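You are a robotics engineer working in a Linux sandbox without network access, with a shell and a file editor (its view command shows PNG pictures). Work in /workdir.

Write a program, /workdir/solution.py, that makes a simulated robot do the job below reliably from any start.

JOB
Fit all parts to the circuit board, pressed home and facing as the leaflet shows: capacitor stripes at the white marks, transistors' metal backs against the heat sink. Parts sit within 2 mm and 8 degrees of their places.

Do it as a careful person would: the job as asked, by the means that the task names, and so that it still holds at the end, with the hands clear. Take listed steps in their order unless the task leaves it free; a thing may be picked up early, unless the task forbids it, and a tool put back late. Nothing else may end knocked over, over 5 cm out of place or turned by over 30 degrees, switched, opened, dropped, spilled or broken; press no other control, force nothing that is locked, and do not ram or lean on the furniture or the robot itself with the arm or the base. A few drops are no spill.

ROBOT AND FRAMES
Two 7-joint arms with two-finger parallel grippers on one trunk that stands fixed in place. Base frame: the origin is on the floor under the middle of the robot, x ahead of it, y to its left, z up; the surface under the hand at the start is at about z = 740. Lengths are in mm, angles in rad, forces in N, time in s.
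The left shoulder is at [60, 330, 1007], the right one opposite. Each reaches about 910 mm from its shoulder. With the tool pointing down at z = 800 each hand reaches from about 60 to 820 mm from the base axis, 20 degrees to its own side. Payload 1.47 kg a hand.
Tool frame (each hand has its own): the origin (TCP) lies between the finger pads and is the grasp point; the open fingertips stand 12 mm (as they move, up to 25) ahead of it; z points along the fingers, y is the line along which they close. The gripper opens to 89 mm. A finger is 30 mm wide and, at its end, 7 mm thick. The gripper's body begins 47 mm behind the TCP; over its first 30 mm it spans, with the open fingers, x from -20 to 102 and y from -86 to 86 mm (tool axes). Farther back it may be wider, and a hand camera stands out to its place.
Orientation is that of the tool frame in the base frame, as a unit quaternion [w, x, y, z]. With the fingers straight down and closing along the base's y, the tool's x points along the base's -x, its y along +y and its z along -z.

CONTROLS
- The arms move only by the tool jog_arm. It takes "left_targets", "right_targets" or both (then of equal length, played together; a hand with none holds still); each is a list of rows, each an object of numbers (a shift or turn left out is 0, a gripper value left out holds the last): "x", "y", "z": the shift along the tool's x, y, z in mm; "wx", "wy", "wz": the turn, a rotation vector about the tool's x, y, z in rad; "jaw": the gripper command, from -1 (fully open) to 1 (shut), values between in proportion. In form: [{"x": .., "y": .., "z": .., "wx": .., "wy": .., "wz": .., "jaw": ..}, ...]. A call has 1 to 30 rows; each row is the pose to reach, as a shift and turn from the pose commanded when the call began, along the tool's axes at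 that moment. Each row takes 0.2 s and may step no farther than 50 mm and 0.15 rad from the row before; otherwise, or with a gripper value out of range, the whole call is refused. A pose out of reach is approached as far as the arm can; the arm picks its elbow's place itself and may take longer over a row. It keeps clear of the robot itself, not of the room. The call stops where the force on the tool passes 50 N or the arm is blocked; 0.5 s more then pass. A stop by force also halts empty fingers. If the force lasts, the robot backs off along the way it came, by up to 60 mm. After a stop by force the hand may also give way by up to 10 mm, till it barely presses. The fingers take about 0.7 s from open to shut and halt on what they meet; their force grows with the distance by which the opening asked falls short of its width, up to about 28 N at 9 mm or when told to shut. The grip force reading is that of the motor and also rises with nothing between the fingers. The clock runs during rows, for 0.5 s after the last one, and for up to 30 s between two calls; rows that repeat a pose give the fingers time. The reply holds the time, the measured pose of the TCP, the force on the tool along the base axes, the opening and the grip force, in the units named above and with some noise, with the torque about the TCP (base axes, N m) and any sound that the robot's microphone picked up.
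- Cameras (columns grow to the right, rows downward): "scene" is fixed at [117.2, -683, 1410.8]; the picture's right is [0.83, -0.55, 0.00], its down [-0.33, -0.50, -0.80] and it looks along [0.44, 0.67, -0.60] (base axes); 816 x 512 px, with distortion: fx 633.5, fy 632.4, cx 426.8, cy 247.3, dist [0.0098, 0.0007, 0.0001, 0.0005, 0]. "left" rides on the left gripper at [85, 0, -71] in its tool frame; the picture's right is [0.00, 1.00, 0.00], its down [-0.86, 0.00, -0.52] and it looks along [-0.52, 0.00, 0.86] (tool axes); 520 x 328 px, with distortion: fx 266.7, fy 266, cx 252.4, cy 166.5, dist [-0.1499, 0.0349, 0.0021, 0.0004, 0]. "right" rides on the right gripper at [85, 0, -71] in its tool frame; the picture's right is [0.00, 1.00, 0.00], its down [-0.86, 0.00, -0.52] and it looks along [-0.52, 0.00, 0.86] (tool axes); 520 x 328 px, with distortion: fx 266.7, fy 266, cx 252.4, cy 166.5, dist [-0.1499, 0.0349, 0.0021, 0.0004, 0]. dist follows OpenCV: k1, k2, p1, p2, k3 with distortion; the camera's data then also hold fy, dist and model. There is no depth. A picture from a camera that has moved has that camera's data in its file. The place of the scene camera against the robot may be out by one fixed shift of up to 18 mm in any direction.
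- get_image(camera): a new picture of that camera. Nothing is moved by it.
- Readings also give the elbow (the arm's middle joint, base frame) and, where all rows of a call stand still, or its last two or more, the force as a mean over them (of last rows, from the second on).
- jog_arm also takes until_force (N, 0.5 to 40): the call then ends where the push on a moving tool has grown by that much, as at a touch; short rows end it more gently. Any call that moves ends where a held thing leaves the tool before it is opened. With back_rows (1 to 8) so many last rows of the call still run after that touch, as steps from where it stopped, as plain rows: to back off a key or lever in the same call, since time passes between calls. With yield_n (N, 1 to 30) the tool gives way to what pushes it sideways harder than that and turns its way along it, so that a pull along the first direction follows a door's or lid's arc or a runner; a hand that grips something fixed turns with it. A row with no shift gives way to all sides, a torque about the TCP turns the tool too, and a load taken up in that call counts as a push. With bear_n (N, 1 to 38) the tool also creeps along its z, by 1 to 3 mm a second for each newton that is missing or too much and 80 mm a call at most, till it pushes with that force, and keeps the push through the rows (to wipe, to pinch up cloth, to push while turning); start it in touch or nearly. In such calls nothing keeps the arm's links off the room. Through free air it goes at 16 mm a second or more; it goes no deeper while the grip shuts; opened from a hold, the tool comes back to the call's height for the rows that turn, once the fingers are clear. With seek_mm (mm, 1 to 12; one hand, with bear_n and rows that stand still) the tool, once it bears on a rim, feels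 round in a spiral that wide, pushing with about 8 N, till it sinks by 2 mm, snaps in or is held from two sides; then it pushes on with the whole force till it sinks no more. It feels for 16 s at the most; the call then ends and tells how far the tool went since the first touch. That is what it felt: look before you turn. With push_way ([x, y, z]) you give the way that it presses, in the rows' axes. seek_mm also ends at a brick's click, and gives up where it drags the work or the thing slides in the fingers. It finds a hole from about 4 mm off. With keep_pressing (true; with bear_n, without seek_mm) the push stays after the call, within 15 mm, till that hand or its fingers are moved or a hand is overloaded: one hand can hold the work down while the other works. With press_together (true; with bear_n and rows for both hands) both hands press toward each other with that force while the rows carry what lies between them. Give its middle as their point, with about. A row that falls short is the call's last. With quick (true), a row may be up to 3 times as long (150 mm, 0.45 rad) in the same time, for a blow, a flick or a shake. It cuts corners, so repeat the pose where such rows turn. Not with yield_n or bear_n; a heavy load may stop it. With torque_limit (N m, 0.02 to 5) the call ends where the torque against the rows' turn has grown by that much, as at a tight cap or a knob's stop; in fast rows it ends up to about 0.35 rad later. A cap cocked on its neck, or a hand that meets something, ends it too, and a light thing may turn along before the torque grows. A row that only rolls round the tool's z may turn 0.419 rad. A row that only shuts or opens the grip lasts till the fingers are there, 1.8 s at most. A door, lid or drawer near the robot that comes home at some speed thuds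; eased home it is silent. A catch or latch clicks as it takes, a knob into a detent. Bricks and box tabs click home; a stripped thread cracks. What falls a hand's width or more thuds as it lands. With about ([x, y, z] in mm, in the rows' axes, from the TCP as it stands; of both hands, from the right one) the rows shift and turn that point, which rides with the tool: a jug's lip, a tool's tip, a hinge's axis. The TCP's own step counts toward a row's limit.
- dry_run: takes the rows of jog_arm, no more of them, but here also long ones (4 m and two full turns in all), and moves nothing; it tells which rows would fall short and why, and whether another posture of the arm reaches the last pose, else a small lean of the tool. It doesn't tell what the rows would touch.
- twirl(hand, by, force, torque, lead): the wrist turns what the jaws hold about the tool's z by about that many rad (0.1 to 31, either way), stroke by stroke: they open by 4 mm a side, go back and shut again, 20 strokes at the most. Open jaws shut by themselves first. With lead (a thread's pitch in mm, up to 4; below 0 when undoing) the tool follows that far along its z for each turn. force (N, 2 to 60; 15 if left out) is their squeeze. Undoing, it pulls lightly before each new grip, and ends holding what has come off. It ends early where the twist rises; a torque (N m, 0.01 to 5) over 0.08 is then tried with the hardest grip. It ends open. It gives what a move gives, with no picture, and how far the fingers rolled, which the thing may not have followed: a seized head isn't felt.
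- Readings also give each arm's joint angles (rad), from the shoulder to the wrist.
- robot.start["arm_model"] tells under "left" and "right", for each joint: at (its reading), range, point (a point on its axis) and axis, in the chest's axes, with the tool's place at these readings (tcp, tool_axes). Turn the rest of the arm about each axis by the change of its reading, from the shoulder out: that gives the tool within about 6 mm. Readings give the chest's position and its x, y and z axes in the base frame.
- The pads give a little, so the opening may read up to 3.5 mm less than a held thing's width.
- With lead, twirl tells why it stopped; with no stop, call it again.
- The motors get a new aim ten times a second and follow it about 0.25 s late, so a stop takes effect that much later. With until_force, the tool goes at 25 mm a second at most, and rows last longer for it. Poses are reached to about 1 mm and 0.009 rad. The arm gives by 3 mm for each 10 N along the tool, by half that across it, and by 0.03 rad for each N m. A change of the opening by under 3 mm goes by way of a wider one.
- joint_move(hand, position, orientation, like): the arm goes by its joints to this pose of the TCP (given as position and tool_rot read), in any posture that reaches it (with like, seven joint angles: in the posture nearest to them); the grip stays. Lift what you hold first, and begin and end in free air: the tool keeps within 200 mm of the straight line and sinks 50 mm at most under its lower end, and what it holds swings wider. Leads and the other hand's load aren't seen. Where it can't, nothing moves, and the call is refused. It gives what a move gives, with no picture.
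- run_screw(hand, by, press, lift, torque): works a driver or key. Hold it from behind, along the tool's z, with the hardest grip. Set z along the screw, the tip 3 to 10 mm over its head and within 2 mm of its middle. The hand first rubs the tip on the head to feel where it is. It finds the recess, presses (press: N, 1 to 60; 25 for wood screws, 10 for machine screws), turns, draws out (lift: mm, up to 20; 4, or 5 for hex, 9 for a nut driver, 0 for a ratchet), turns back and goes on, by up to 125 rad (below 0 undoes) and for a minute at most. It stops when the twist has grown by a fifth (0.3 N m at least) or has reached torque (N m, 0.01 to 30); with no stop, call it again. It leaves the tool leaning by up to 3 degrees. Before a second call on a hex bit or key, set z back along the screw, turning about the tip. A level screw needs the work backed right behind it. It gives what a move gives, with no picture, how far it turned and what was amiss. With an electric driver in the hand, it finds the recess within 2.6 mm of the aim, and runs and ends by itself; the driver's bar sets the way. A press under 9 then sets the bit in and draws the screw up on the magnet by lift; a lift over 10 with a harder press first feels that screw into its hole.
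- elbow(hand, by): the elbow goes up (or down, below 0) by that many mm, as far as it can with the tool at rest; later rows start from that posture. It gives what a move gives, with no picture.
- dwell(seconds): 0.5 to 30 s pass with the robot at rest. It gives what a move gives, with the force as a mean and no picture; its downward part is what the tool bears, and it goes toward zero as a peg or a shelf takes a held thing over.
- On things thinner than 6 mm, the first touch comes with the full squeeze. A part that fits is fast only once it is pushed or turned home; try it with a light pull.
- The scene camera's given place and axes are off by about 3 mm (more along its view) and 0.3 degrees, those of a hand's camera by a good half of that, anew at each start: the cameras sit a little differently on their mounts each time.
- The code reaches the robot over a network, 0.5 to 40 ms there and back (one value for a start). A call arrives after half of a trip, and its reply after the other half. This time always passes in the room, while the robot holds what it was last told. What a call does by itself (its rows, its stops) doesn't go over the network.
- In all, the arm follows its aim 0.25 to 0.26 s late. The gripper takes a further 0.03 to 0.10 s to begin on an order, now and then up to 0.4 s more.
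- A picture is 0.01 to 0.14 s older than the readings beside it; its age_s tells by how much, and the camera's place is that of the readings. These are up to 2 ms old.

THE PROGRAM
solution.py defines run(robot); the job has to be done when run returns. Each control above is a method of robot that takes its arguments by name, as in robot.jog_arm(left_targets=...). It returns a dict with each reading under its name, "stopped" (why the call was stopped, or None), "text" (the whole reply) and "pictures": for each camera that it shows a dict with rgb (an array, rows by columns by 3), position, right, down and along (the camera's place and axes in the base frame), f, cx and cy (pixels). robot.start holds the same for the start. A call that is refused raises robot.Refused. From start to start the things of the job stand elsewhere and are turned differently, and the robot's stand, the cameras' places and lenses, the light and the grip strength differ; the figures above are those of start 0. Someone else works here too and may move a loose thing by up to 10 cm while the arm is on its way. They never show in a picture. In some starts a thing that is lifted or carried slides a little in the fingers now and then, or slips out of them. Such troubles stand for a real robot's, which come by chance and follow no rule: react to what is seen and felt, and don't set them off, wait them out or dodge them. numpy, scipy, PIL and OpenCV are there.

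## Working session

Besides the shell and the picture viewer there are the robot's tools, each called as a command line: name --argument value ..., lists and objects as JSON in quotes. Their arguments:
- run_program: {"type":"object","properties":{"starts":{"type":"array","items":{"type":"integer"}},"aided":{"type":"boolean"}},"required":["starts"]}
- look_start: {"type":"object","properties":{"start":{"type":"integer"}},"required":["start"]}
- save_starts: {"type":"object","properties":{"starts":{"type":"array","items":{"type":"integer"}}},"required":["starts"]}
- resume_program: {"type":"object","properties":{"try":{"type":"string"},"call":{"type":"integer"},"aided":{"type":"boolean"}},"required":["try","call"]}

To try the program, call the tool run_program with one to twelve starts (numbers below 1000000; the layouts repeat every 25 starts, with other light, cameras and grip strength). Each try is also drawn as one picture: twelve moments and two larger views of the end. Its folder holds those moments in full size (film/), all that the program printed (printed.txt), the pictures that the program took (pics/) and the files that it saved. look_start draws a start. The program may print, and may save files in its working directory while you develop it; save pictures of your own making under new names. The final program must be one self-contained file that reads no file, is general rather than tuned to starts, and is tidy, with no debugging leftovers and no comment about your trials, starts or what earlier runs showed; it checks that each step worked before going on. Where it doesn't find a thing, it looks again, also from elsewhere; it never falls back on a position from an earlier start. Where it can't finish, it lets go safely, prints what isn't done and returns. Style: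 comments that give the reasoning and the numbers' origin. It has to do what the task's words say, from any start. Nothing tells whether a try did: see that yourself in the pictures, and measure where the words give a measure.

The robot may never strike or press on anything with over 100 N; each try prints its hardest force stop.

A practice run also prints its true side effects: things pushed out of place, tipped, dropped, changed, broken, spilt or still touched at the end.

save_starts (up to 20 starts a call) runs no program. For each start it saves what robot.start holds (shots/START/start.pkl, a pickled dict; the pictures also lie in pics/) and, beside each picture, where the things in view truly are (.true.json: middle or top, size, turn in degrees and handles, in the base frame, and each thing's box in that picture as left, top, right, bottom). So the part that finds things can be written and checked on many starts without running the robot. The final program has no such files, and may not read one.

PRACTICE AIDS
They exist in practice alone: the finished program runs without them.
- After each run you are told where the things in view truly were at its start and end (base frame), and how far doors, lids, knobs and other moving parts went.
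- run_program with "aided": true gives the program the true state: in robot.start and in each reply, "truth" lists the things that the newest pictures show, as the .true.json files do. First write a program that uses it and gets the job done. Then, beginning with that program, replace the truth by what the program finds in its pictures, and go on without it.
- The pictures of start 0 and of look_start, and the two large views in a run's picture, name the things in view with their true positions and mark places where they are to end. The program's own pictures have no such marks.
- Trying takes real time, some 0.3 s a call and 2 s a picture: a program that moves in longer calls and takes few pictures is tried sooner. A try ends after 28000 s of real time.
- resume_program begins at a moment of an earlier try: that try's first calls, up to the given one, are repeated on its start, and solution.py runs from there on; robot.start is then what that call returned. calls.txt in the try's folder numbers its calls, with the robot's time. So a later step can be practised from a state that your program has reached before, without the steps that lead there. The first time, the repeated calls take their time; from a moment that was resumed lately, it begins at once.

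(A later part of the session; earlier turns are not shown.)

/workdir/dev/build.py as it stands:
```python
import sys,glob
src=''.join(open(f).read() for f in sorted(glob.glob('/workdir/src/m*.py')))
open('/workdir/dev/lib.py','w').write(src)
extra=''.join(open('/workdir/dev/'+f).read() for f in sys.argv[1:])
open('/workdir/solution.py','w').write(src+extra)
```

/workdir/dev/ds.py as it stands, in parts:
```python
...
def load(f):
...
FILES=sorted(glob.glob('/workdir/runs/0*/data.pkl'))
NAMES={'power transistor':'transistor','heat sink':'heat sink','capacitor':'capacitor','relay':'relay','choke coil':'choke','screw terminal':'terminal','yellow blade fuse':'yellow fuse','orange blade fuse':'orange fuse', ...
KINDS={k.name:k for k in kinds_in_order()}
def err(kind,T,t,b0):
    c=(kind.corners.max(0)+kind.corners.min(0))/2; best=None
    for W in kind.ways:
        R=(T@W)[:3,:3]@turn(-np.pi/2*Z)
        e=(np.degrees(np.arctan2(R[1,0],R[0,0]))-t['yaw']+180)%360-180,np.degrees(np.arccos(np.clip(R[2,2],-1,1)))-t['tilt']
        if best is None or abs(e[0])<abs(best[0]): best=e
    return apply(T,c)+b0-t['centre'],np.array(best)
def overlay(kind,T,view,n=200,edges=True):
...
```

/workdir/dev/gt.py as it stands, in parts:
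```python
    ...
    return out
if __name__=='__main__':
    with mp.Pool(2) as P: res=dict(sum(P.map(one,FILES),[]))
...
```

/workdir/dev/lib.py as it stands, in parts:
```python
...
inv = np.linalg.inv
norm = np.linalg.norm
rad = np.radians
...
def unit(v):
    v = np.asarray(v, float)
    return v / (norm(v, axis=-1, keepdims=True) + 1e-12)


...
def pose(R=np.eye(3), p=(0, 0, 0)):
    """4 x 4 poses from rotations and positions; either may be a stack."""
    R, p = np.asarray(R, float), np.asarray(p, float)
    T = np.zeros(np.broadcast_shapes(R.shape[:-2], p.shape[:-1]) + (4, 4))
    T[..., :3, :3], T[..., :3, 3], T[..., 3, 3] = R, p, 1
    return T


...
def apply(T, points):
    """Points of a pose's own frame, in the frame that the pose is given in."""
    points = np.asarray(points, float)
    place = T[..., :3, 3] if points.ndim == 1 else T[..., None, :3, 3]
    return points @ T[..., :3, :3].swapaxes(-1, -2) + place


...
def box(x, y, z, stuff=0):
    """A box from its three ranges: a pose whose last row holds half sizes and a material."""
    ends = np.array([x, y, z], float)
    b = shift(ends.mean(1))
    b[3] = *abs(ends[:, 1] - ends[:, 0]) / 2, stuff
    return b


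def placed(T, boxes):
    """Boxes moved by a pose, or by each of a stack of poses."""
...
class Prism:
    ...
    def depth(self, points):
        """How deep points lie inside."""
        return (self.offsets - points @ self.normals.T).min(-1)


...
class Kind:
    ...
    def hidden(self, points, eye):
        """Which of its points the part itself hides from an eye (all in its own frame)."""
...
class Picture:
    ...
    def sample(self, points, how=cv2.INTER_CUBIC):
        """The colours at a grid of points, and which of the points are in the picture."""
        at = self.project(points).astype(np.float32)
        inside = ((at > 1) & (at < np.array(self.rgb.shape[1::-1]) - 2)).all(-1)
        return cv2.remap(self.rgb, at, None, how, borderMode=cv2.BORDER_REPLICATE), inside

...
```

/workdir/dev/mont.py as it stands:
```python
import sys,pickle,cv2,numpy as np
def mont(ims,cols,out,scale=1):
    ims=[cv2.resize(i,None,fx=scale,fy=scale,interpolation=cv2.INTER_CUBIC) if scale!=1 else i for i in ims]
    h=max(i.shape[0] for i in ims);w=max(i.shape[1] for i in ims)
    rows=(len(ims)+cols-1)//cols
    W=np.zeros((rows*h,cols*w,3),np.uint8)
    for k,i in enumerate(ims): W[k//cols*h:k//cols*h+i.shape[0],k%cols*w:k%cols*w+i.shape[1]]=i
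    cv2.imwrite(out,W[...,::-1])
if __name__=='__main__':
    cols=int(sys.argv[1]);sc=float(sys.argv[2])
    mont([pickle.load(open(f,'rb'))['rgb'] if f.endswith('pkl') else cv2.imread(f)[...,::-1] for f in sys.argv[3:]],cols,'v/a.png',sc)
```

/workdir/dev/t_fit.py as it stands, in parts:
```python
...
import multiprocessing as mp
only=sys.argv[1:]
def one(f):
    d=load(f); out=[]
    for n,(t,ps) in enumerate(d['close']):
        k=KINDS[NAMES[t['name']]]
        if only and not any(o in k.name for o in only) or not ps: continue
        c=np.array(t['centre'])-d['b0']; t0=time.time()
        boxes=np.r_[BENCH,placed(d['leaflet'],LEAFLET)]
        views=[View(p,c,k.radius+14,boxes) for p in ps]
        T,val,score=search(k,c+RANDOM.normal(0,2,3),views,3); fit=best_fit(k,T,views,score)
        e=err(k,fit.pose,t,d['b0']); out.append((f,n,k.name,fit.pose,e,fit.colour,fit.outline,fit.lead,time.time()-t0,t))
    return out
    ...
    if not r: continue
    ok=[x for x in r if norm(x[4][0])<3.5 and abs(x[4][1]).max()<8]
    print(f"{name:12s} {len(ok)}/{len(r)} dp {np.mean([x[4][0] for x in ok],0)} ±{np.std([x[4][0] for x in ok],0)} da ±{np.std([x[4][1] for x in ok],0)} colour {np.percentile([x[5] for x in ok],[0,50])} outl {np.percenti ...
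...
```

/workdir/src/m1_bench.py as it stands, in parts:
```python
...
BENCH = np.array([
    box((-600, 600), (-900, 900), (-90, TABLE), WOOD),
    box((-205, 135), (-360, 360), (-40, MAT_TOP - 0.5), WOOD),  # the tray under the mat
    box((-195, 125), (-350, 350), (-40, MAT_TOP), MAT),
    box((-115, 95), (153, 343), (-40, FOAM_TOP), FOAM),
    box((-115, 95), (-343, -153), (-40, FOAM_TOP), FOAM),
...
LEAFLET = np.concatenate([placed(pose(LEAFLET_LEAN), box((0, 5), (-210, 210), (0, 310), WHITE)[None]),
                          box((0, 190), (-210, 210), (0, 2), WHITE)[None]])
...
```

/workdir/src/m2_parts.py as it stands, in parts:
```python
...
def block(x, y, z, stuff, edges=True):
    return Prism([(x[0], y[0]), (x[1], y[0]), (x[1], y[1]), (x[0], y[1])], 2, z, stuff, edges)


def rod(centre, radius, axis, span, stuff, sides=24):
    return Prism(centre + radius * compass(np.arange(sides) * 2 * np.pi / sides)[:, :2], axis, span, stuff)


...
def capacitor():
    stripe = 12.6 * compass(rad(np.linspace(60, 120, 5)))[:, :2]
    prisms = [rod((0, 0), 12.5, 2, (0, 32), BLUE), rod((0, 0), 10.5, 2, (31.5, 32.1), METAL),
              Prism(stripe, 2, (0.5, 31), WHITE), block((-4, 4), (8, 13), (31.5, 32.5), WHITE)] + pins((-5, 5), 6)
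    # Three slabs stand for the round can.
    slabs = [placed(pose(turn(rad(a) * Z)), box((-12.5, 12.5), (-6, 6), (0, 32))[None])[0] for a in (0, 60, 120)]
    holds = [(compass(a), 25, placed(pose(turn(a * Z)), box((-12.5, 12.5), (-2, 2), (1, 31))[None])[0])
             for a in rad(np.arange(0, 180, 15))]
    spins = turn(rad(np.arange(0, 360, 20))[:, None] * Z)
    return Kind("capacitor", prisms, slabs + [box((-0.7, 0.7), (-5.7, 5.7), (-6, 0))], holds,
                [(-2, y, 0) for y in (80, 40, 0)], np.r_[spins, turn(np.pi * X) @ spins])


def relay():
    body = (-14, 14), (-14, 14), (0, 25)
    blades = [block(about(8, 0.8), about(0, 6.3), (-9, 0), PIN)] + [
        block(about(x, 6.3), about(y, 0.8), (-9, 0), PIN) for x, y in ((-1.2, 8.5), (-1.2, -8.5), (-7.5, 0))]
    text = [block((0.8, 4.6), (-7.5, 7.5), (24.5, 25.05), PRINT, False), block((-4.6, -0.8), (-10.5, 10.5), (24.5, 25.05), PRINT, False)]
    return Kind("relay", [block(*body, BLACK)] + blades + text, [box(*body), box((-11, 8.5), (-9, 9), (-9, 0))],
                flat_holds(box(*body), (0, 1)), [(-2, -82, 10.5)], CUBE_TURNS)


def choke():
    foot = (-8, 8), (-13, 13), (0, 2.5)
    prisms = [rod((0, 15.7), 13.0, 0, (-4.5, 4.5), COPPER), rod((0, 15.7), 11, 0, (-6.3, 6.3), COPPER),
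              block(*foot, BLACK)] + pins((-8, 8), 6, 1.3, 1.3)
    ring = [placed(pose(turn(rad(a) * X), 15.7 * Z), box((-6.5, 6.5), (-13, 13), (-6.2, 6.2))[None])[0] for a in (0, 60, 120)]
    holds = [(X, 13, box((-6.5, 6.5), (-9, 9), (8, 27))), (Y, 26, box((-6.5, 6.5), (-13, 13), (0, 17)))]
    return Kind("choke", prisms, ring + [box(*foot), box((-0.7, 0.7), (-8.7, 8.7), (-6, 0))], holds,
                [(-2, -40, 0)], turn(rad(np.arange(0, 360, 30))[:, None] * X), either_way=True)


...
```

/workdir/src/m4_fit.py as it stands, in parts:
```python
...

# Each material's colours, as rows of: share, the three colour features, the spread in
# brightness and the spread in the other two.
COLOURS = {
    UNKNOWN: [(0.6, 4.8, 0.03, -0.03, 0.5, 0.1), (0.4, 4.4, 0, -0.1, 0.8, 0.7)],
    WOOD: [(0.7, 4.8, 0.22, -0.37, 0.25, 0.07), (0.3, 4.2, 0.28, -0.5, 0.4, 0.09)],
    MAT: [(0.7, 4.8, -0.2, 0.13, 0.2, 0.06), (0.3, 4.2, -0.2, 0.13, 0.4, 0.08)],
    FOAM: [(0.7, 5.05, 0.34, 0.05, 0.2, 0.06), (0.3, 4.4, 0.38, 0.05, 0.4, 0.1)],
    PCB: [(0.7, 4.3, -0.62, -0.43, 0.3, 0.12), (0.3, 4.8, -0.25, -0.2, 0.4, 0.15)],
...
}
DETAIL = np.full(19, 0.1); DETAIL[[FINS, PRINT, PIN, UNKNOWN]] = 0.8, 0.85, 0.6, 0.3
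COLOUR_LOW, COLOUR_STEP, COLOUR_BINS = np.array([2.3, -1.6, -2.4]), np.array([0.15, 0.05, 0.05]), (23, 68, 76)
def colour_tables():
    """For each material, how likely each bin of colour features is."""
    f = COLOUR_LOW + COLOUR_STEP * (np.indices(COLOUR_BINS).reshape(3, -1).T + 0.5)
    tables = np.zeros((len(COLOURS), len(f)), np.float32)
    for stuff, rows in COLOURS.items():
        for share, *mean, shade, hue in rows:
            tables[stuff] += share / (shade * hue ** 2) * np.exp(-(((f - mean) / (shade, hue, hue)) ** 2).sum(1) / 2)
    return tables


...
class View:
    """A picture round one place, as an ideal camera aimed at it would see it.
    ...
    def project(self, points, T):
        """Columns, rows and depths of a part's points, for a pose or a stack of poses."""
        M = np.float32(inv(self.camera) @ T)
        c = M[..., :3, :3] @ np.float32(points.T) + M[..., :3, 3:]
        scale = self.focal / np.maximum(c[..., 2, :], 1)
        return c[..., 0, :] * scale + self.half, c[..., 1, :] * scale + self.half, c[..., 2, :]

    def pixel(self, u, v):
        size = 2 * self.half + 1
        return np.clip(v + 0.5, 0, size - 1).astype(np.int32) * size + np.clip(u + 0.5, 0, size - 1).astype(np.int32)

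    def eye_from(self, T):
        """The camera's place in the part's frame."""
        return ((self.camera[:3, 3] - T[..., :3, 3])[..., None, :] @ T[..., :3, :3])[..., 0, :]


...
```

View /workdir/v/a.png

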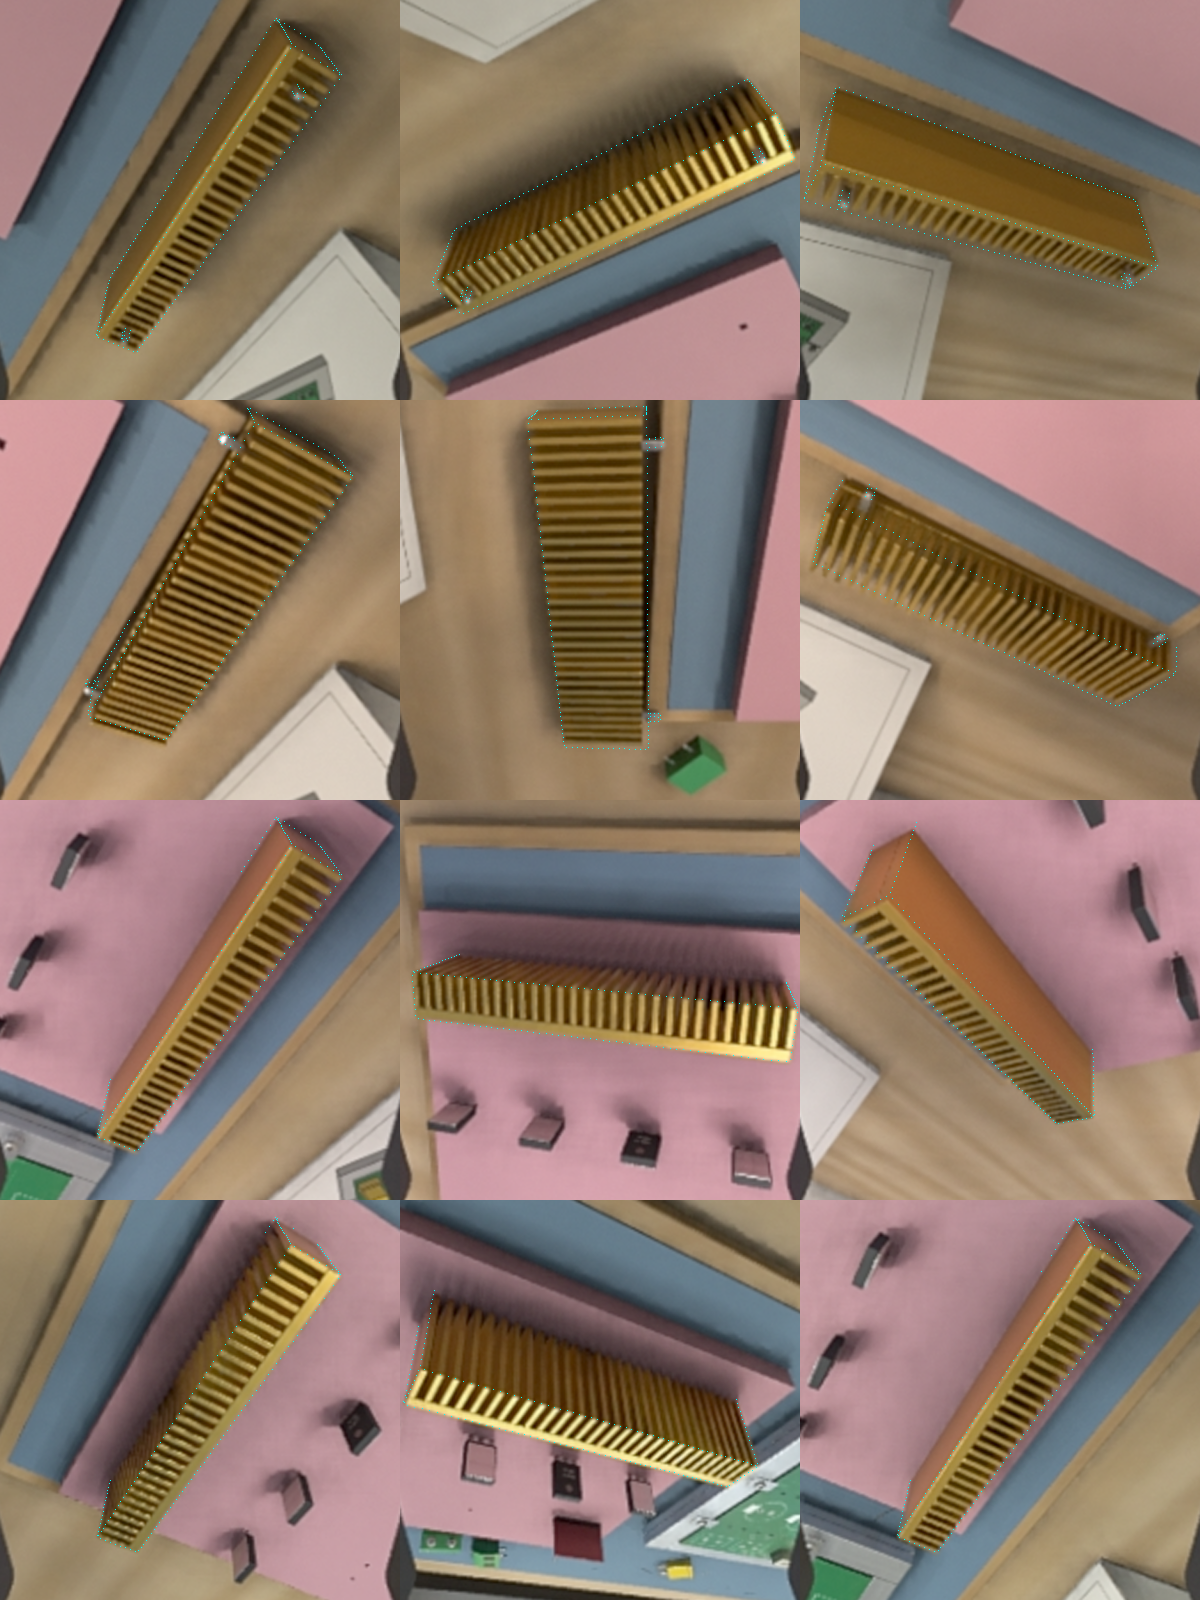

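```bash
cd /workdir/dev; export OMP_NUM_THREADS=1 OPENBLAS_NUM_THREADS=1; cat > learn.py <<'E'
from ds import *
import multiprocessing as mp, re, collections
gt=pickle.load(open('gt.pkl','rb'))
NM='UNKNOWN WOOD MAT FOAM PCB BLACK METAL WHITE BLUE GREEN RED YELLOW ORANGE COPPER GOLD FINS PRINT PIN FINGER'.split()
def one(f):
    d=load(f); S=collections.defaultdict(list)
    parts=[(KINDS[NAMES[t['name']]],gt[f,n],ps) for n,(t,ps) in enumerate(d['close']) if ps]
    room=np.r_[BENCH,placed(d['leaflet'],LEAFLET)]
    for k,T,ps in parts:
        others=np.concatenate([placed(T2,k2.boxes) for k2,T2,_ in parts if T2 is not T])
        for p in ps:
            v=View(p,apply(T,k.middle),k.radius+16,np.r_[room,others])
            F=np.c_[v.features.reshape(-1,3),v.detail]
            eye=v.eye_from(T); w=k.areas*(unit(eye-k.points)*k.normals).sum(1)
            u,vv,dep=v.project(k.points,T); at=v.pixel(u,vv)
            i=np.flatnonzero((w>0)&(dep<v.depth.ravel()[at]+1.5)); i=i[~k.hidden(k.points[i],eye)]
            for l,m in enumerate(k.materials):
                j=i[k.layers[i]==l]; S[m].append(np.c_[F[at[j]],w[j]/ (w[i].sum()**0.5)])
            mask=np.zeros(v.depth.shape,np.uint8); mask.ravel()[at]=1; mask=cv2.dilate(mask,np.ones((7,7),np.uint8))
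            st=v.stuff.reshape(mask.shape).astype(np.uint8); flat=cv2.dilate(st,np.ones((3,3),np.uint8))==cv2.erode(st,np.ones((3,3),np.uint8))
            for m in (WOOD,MAT,FOAM,FINGER):
                j=np.flatnonzero((st==m)&(mask==0)&flat&(v.depth>0))[::7]; S[m].append(np.c_[F[j],np.ones(len(j))/mask.size])
    for p in d['cal']:
        v=View(p,np.zeros(3),125,room); F=np.c_[v.features.reshape(-1,3),v.detail]
        j=np.flatnonzero((v.stuff==PCB)&(v.depth.ravel()>0))[::31]; S[PCB].append(np.c_[F[j],np.ones(len(j))])
    return {m:np.concatenate(x) for m,x in S.items()}
def gmm(D,K):
    best=None
    if len(D)>15000: D=D[np.random.choice(len(D),15000,replace=False)]
    x,w=D[:,:3],D[:,4]/D[:,4].sum()
    for rep in range(3):
        mu=x[np.random.choice(len(x),K,p=w)]; sh=np.full(K,.4); hu=np.full(K,.2); pi=np.full(K,1/K)
        for it in range(40):
            dd=x[:,None]-mu; L=pi/(sh*hu**2)*np.exp(-(dd[...,0]**2/sh**2+(dd[...,1:]**2).sum(2)/hu**2)/2)
            tot=L.sum(1,keepdims=True)+0.02; r=L/tot*w[:,None]; n=r.sum(0)+1e-9; pi=n/n.sum(); mu=r.T@x/n[:,None]; dd=x[:,None]-mu
            sh=np.sqrt((r*dd[...,0]**2).sum(0)/n+.12**2); hu=np.sqrt((r*(dd[...,1:]**2).sum(2)).sum(0)/n/2+.035**2)
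        ll=w@np.log(tot[:,0])
        if best is None or ll>best[0]: best=ll,np.c_[pi,mu,sh,hu][np.argsort(-pi)]
    return best[1],w@D[:,3]
if __name__=='__main__':
    with mp.Pool(2) as P: R=P.map(one,FILES)
    R+=[pickle.load(open(f,'rb')) for f in glob.glob('/workdir/dev/extra_*.pkl')]
    S={m:np.concatenate([r[m] for r in R if m in r]) for m in set().union(*R)}
    K={BLACK:5,METAL:4,GOLD:4,FINS:4,BLUE:4,PIN:3,COPPER:3,WHITE:2,PRINT:2,FINGER:1,WOOD:3,MAT:3,FOAM:3,PCB:3}
    txt='    UNKNOWN: (30, "60 480 3 -3 50 10, 40 440 0 -10 80 70"),\n'
    for m in sorted(S):
        g,det=gmm(S[m],K.get(m,3))
        txt+=f'    {NM[m]}: ({round(100*np.clip(det,.04,.9))}, "'+', '.join(' '.join(str(int(round(100*c))) for c in r) for r in g)+'"),\n'
    print(txt)
    s=open('/workdir/src/m4_fit.py').read()
    s=re.sub(r'COLOURS = \{\n.*?\n\}\n',lambda m:'COLOURS = {\n'+txt+'}\n',s,flags=re.S)
    open('/workdir/src/m4_fit.py','w').write(s)
E
python3 learn.py; cd ..; python3 - <<'E'
s=open('src/m4_fit.py').read()
s=s.replace('''# Each material's colours, as rows of: share, the three colour features, the spread in
# brightness and the spread in the other two.
''','''# How each material looks, fitted to pictures of parts in known poses; all in hundredths.
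# First how often it shows fine bright detail. Then its colours in light, in shade and where
# it mirrors the bench, each as: share, the three colour features, the spread in brightness
# and the spread in the other two.
''')
s=s.replace("DETAIL = np.full(19, 0.1); DETAIL[[FINS, PRINT, PIN, UNKNOWN]] = 0.8, 0.85, 0.6, 0.3","DETAIL = np.array([COLOURS[stuff][0] for stuff in sorted(COLOURS)]) / 100")
s=s.replace('''    for stuff, rows in COLOURS.items():
        for share, *mean, shade, hue in rows:''','''    for stuff, (_, rows) in COLOURS.items():
        for share, *mean, shade, hue in np.array([row.split() for row in rows.split(",")], float) / 100:''')
open('src/m4_fit.py','w').write(s)
s=open('dev/t_fit.py').read()
s=s.replace("only=sys.argv[1:]","only=sys.argv[1:]; gt=pickle.load(open('gt.pkl','rb'))")
s=s.replace("e=err(k,fit.pose,t,d['b0']);","e=(apply(fit.pose,k.middle)-apply(gt[f,n],k.middle),min([np.degrees(Rotation.from_matrix((inv(gt[f,n])@fit.pose@W)[:3,:3]).as_rotvec()) for W in k.ways],key=norm));")
s=s.replace("norm(x[4][0])<3.5 and abs(x[4][1]).max()<8","norm(x[4][0])<2.5 and abs(x[4][1]).max()<8")
open('dev/t_fit.py','w').write(s)
E
python3 dev/build.py x_collect.py; cd dev;  time python3 t_fit.py
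```

```text
Traceback (most recent call last):
  File "/workdir/dev/learn.py", line 47, in <module>
    g,det=gmm(S[m],K.get(m,3))
          ~~~^^^^^^^^^^^^^^^^^
  File "/workdir/dev/learn.py", line 32, in gmm
    mu=x[np.random.choice(len(x),K,p=w)]; sh=np.full(K,.4); hu=np.full(K,.2); pi=np.full(K,1/K)
         ~~~~~~~~~~~~~~~~^^^^^^^^^^^^^^
  File "numpy/random/mtrand.pyx", line 964, in numpy.random.mtrand.RandomState.choice
ValueError: a must be greater than 0 unless no samples are taken
Traceback (most recent call last):
  File "/workdir/dev/t_fit.py", line 1, in <module>
    from ds import *
  File "/workdir/dev/ds.py", line 2, in <module>
    from lib import *
  File "/workdir/dev/lib.py", line 655, in <module>
    LIKELIHOOD = colour_tables()
  File "/workdir/dev/lib.py", line 650, in colour_tables
    for share, *mean, shade, hue in np.array([row.split() for row in rows.split(",")], float) / 100:
                                                                     ^^^^^^^^^^
AttributeError: 'tuple' object has no attribute 'split'

real	0m1.051s
user	0m0.905s
sys	0m0.113s
```

```bash
cd /workdir; export OMP_NUM_THREADS=1 OPENBLAS_NUM_THREADS=1; python3 - <<'E'
import re
s=open('src/m4_fit.py').read()
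def conv(m):
    rows=eval(m.group(2)); det={'FINS':80,'PRINT':85,'PIN':60,'UNKNOWN':30}.get(m.group(1),10)
    return f'    {m.group(1)}: ({det}, "'+', '.join(' '.join(str(round(100*c)) for c in r) for r in rows)+'"),'
s=re.sub(r'    ([A-Z]+): (\[.*\]),',conv,s)
open('src/m4_fit.py','w').write(s)
s=open('dev/learn.py').read()
s=s.replace("for m in (WOOD,MAT,FOAM,FINGER):","for m in (WOOD,MAT,FOAM):").replace("""80 70"),\\n'""","""80 70"),\\n    FINGER: (10, "100 370 2 0 35 8"),\\n'""").replace("    for m in sorted(S):\n","    for m in sorted(S):\n        print(NM[m],len(S[m]),end='; ')\n")
open('dev/learn.py','w').write(s)
E
python3 dev/build.py x_collect.py; cd dev; python3 learn.py && python3 build.py x_collect.py && time python3 t_fit.py
```

```text
WOOD 455298; MAT 321294; FOAM 446519; PCB 195235; BLACK 141151; METAL 35100; WHITE 21473; BLUE 124664; GREEN 57859; RED 27160; YELLOW 31827; ORANGE 32273; COPPER 25709; GOLD 26662; FINS 50497; PRINT 4055; PIN 16157;     UNKNOWN: (30, "60 480 3 -3 50 10, 40 440 0 -10 80 70"),
    FINGER: (10, "100 370 2 0 35 8"),
    WOOD: (4, "93 474 19 -30 23 5, 6 396 23 -35 35 8, 1 418 10 -8 72 10"),
    MAT: (4, "96 470 -20 13 21 4, 3 406 -18 14 30 5, 1 449 7 7 44 10"),
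    FOAM: (4, "95 499 34 5 19 4, 4 418 35 6 26 6, 1 409 10 5 45 9"),
    PCB: (16, "48 425 -75 -47 20 8, 30 439 -52 -38 25 8, 22 483 -22 -21 33 10"),
    BLACK: (15, "48 397 5 -2 40 7, 28 388 30 4 57 8, 11 378 -16 11 39 6, 9 384 18 -26 48 6, 5 388 -40 -38 41 15"),
    METAL: (17, "40 501 1 0 30 7, 37 457 37 3 23 4, 12 442 18 -28 21 5, 11 435 -11 4 30 23"),
    WHITE: (45, "81 486 4 0 33 7, 19 427 7 7 32 17"),
    BLUE: (14, "32 416 -24 55 21 8, 29 419 -8 41 29 8, 23 439 9 7 42 13, 15 400 9 32 34 13"),
    GREEN: (23, "49 449 -69 -50 24 7, 29 392 -52 -34 34 19, 23 480 -46 -36 22 8"),
    RED: (14, "51 377 89 10 30 7, 29 404 67 6 39 8, 20 446 36 -6 35 13"),
    YELLOW: (17, "55 478 15 -117 22 11, 25 481 13 -76 36 10, 20 497 4 -26 51 12"),
    ORANGE: (13, "48 454 55 -57 26 8, 30 443 63 -84 24 9, 22 475 31 -22 50 14"),
    COPPER: (59, "63 431 33 -65 30 15, 21 370 54 -73 33 22, 16 409 22 -20 42 16"),
    GOLD: (14, "46 443 27 -77 26 8, 43 435 38 -46 34 18, 8 401 39 -107 19 7, 3 530 11 -47 24 10"),
    FINS: (82, "34 449 23 -61 28 8, 29 349 44 -123 25 14, 23 398 34 -85 28 11, 14 422 28 -36 65 19"),
    PRINT: (84, "90 458 1 -3 43 4, 10 362 15 -19 45 7"),
    PIN: (42, "71 489 2 -5 38 7, 17 432 2 -8 40 25, 12 452 16 -21 31 9"),

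transistor   22/22 dp [-0.05  0.03  0.43] ±[0.18 0.12 0.26] da ±[1.47 1.19 1.35] colour [0.63 1.3 ] outl [0.41 0.49] lead [ 71. 136. 139.] t 0.6
heat sink    9/11 dp [ 0.08  0.06 -0.23] ±[0.66 0.18 0.82] da ±[0.36 3.54 1.  ] colour [1.99 2.36] outl [0.31 0.44] lead [ 70.  97. 155.] t 1.0
      009_start18 3 [-1. -0. -2.] [180.  -1.   0.] 180 2.37 0.48 18
      009_start2 1 [ 1.  1. -3.] [-1.  3. -2.] 94 2.59 0.34 328
capacitor    27/33 dp [ 0.24 -0.09  0.06] ±[0.47 0.43 0.41] da ±[1.68 1.71 3.77] colour [1.49 1.98] outl [0.32 0.45] lead [ 2. 21. 29.] t 0.8
      009_start0 8 [-0.  0. -1.] [ 0.  1. 60.] 90 2.56 0.43 53
      009_start0 9 [-1.  0. -0.] [-2. -0.  9.] 0 1.90 0.39 84
      009_start2 11 [ 3. 10. -2.] [10. 79. -2.] 180 1.59 0.16 5
      009_start22 11 [-0.  0. -0.] [-1.  0. 83.] 90 2.49 0.44 12
      009_start4 10 [-0.  0. -0.] [  1.   1. -40.] 90 2.32 0.47 8
      009_start4 11 [ 1. -1. -0.] [ 1.  1. 10.] 38 2.31 0.51 49
relay        7/11 dp [ 0.51 -0.12  0.12] ±[0.53 0.44 0.28] da ±[1.69 2.61 0.8 ] colour [1.14 1.5 ] outl [0.35 0.44] lead [ 1.  4. 21.] t 0.7
      009_start0 7 [ 1.  0. -2.] [-14.  -5. 178.] 0 1.71 0.30 22
      009_start11 10 [ 1. -2. -0.] [ 1. 36.  4.] 90 1.55 0.34 100
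      009_start22 7 [-0. -0. -0.] [ 0. -2. 91.] 8 2.07 0.37 36
      009_start24 12 [3. 0. 0.] [ 1. 13.  2.] 90 1.48 0.39 84
choke        7/11 dp [-0.11  0.06 -0.14] ±[0.54 0.32 0.34] da ±[1.25 1.23 2.92] colour [2.06 2.11] outl [0.36 0.43] lead [240. 371. 375.] t 0.8
      009_start22 12 [-0. -0.  0.] [ 1. -2.  9.] 93 2.09 0.44 338
      009_start3 6 [ 0. -0. -0.] [-1. -2. 10.] 93 2.03 0.44 409
      009_start4 12 [-0.  0. -0.] [-1. -0. 15.] 93 2.06 0.47 471
      009_start7 10 [ 1. -0. -0.] [-0.  2. 10.] 93 2.05 0.48 361
terminal     22/22 dp [-0.04  0.01  0.09] ±[0.12 0.08 0.08] da ±[0.56 0.71 0.38] colour [2.31 2.47] outl [0.46 0.57] lead [125. 165. 168.] t 0.6
yellow fuse  11/11 dp [ 0.02 -0.02 -0.01] ±[0.06 0.08 0.05] da ±[0.43 0.79 0.33] colour [2.02 2.45] outl [0.45 0.59] lead [559. 602. 638.] t 0.6
orange fuse  11/11 dp [-0.02  0.01  0.03] ±[0.09 0.06 0.08] da ±[0.27 1.15 0.45] colour [1.96 2.49] outl [0.43 0.53] lead [372. 549. 572.] t 0.6
logic card   11/11 dp [-0.13 -0.08  0.2 ] ±[0.26 0.11 0.27] da ±[0.56 0.82 0.44] colour [2.13 2.24] outl [0.43 0.48] lead [365. 375. 416.] t 0.7
real	0m59.296s
user	1m43.018s
sys	0m0.995s
```

```bash
cd /workdir/dev; export OMP_NUM_THREADS=1 OPENBLAS_NUM_THREADS=1; python3 gt.py; cat > t4.py <<'E'
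# mean rectified appearance: orthographic-like composite from 6 sides, sampling the model's surface
from ds import *
gt=pickle.load(open('gt.pkl','rb'))
DS=[(f,load(f)) for f in FILES]
rows=[]
for name in sys.argv[1:]:
    k=KINDS[name]; lo,hi=k.corners.min(0),k.corners.max(0); c=(lo+hi)/2; S=max(hi-lo)/2+4; n=200; g=np.linspace(-S,S,n)
    for dirn,right in ((X,Y),(-X,-Y),(Y,-X),(-Y,X),(Z,-Y),(-Z,Y)):
        down=np.cross(right,dirn)
        P=c+g[None,:,None]*right+g[:,None,None]*down
        # surface depth along dirn
        h=np.full((n,n),-np.inf)
        for pr in k.prisms:
            den=pr.normals@dirn; num=pr.offsets-P@pr.normals.T
            up=np.where(den>1e-6,num/np.where(abs(den)<1e-6,1,den),np.inf).min(-1); dn=np.where(den<-1e-6,num/np.where(abs(den)<1e-6,1,den),-np.inf).max(-1)
            ok=(up>dn)&(np.where(abs(den)<=1e-6,num,1)>0).all(-1); h=np.where(ok,np.maximum(h,up),h)
        m=np.isfinite(h); from scipy.ndimage import distance_transform_edt as edt
        idx=edt(~m,return_distances=False,return_indices=True); Q=P+h[idx[0],idx[1]][...,None]*dirn
        acc=np.zeros((n,n,3)); W=1e-9
        for f,d in DS:
            for i,(t,ps) in enumerate(d['close']):
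                if NAMES[t['name']]!=name or not ps: continue
                for Wy in k.ways:
                  T=gt[f,i]@Wy
                  for p in ps:
                    w=max(0,unit(apply(inv(T),p.eye[:3,3])-c)@dirn-.5)**2
                    if w>0: acc+=w*p.sample(apply(T,Q.reshape(-1,3)).reshape(n,n,3))[0]; W+=w
        im=(255*np.clip(acc/W/255,0,1)**.7).astype(np.uint8)
        hh=np.where(m,h,-99); e=(abs(np.diff(hh,axis=0,prepend=-99))>0.6)|(abs(np.diff(hh,axis=1,prepend=-99))>0.6)
        e&=(np.indices((n,n)).sum(0)%3==0); im[e]=(255,0,255) if name in('terminal',) else (0,255,0)
        rows.append(im)
    print(name,'px/mm',n/2/S,'centre',c)
mont(rows,6,'/workdir/v/a.png')
E
python3 t4.py capacitor relay choke terminal "yellow fuse" "logic card" transistor
```

```text
capacitor px/mm 4.301075268817204 centre [ 0.    0.25 13.25]
relay px/mm 4.756242568370987 centre [0.   0.   8.03]
choke px/mm 4.68384074941452 centre [ 0.    0.   11.35]
terminal px/mm 5.882352941176471 centre [-0.05  0.    6.5 ]
yellow fuse px/mm 5.2631578947368425 centre [0. 0. 6.]
logic card px/mm 4.545454545454546 centre [-0.4  0.   9.5]
transistor px/mm 4.878048780487805 centre [0.05 0.   9.5 ]
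```

View /workdir/v/a.png

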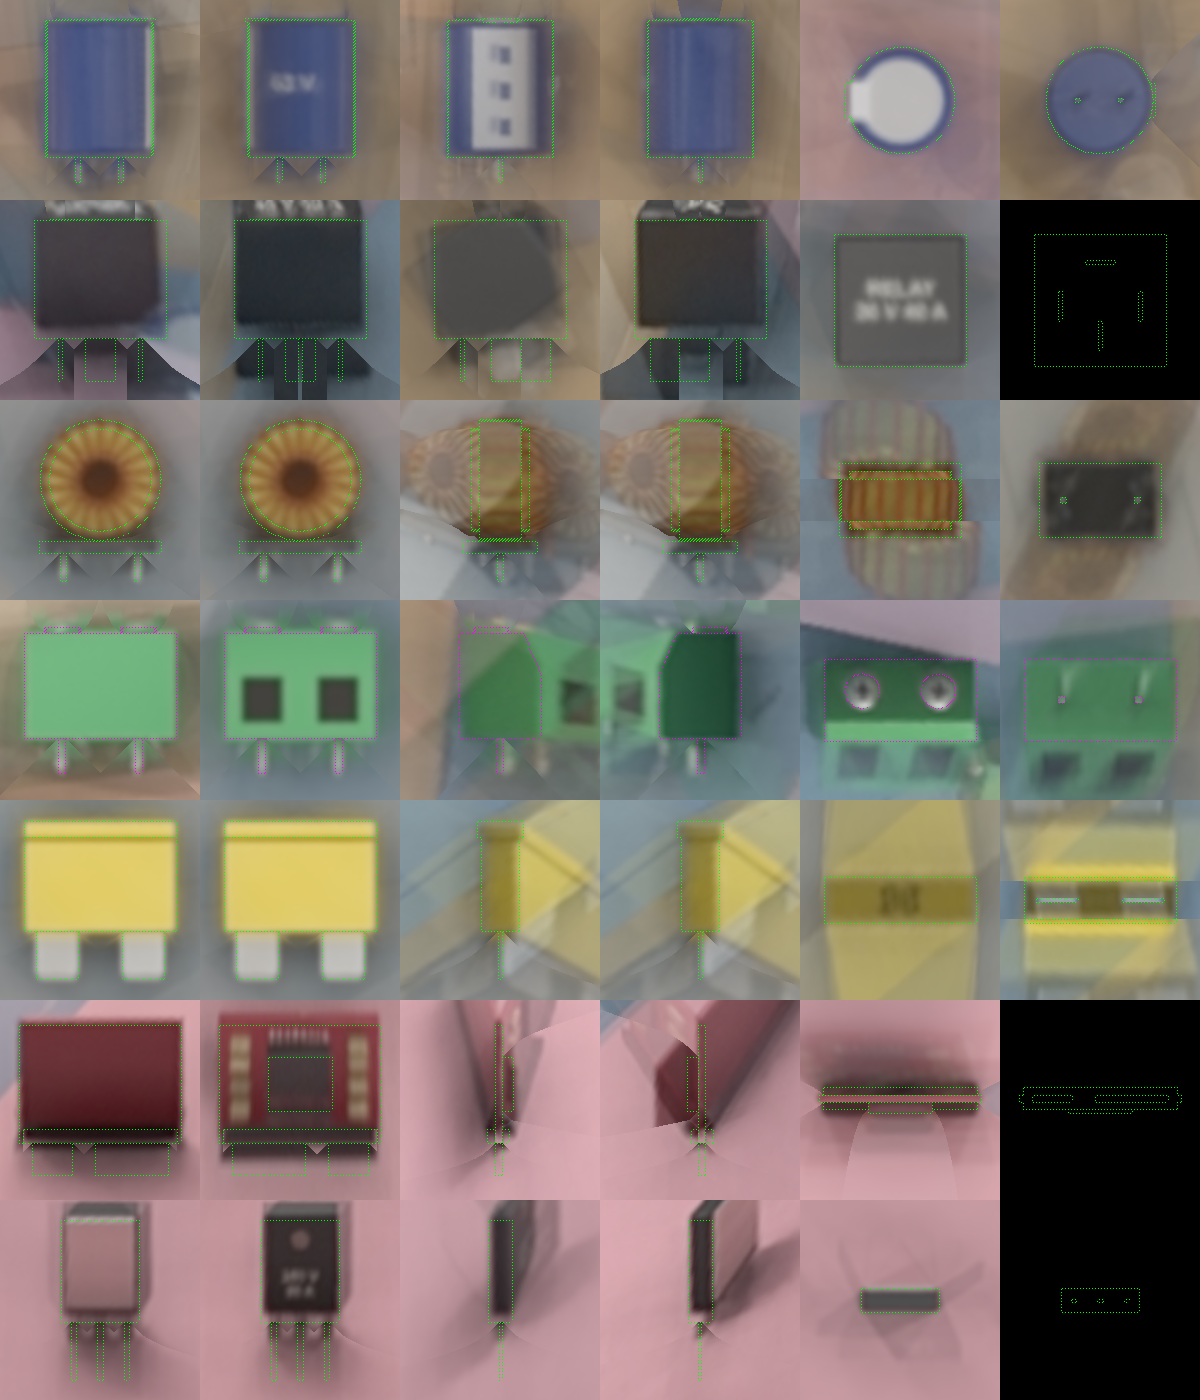

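```bash
cd /workdir; export OMP_NUM_THREADS=1 OPENBLAS_NUM_THREADS=1; python3 - <<'E'
s=open('src/m2_parts.py').read()
s=s.replace("body = (-14, 14), (-14, 14), (0, 25)","body = (-14, 14), (-14, 14), (0, 22)").replace("(-9, 0), PIN)","(-12, 0), PIN)").replace("(24.5, 25.05)","(21.5, 22.05)").replace("box((-11, 8.5), (-9, 9), (-9, 0))","box((-11, 8.5), (-9, 9), (-12, 0))")
s=s.replace("rad(np.linspace(60, 120, 5))","rad(np.linspace(57, 123, 5))").replace("(0.5, 31), WHITE), block((-4, 4), (8, 13), (31.5, 32.5), WHITE)]","(1.5, 31), WHITE), block((-4.3, 4.3), (8, 12.5), (31.5, 32.3), WHITE)]").replace("rod((0, 0), 10.5, 2, (31.5, 32.1), METAL)","rod((0, 0), 10.3, 2, (31.5, 32.1), WHITE)")
s=s.replace("rod((0, 15.7), 13.0, 0, (-4.5, 4.5), COPPER), rod((0, 15.7), 11, 0, (-6.3, 6.3), COPPER)","rod((0, 15.7), 12.6, 0, (-5, 5), COPPER)")
open('src/m2_parts.py','w').write(s)
E
python3 dev/build.py x_collect.py; cd dev; python3 gt.py; cat > t5.py <<'E'
from ds import *
gt=pickle.load(open('gt.pkl','rb'))
ims=[]
for f in FILES:
    d=load(f)
    for m,(t,ps) in enumerate(d['close']):
        k=KINDS[NAMES[t['name']]]
        if k.name!='relay' or (t['tilt']<45 and 'start2/' not in f): continue
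        T=gt[f,m]; c=apply(T,k.middle)
        for p in ps[:3]: ims.append(overlay(k,T,View(p,c,k.radius+3,BENCH,zoom=3),330))
mont(ims,3,'/workdir/v/a.png')
E
python3 t5.py
```

```text
(no output)
```

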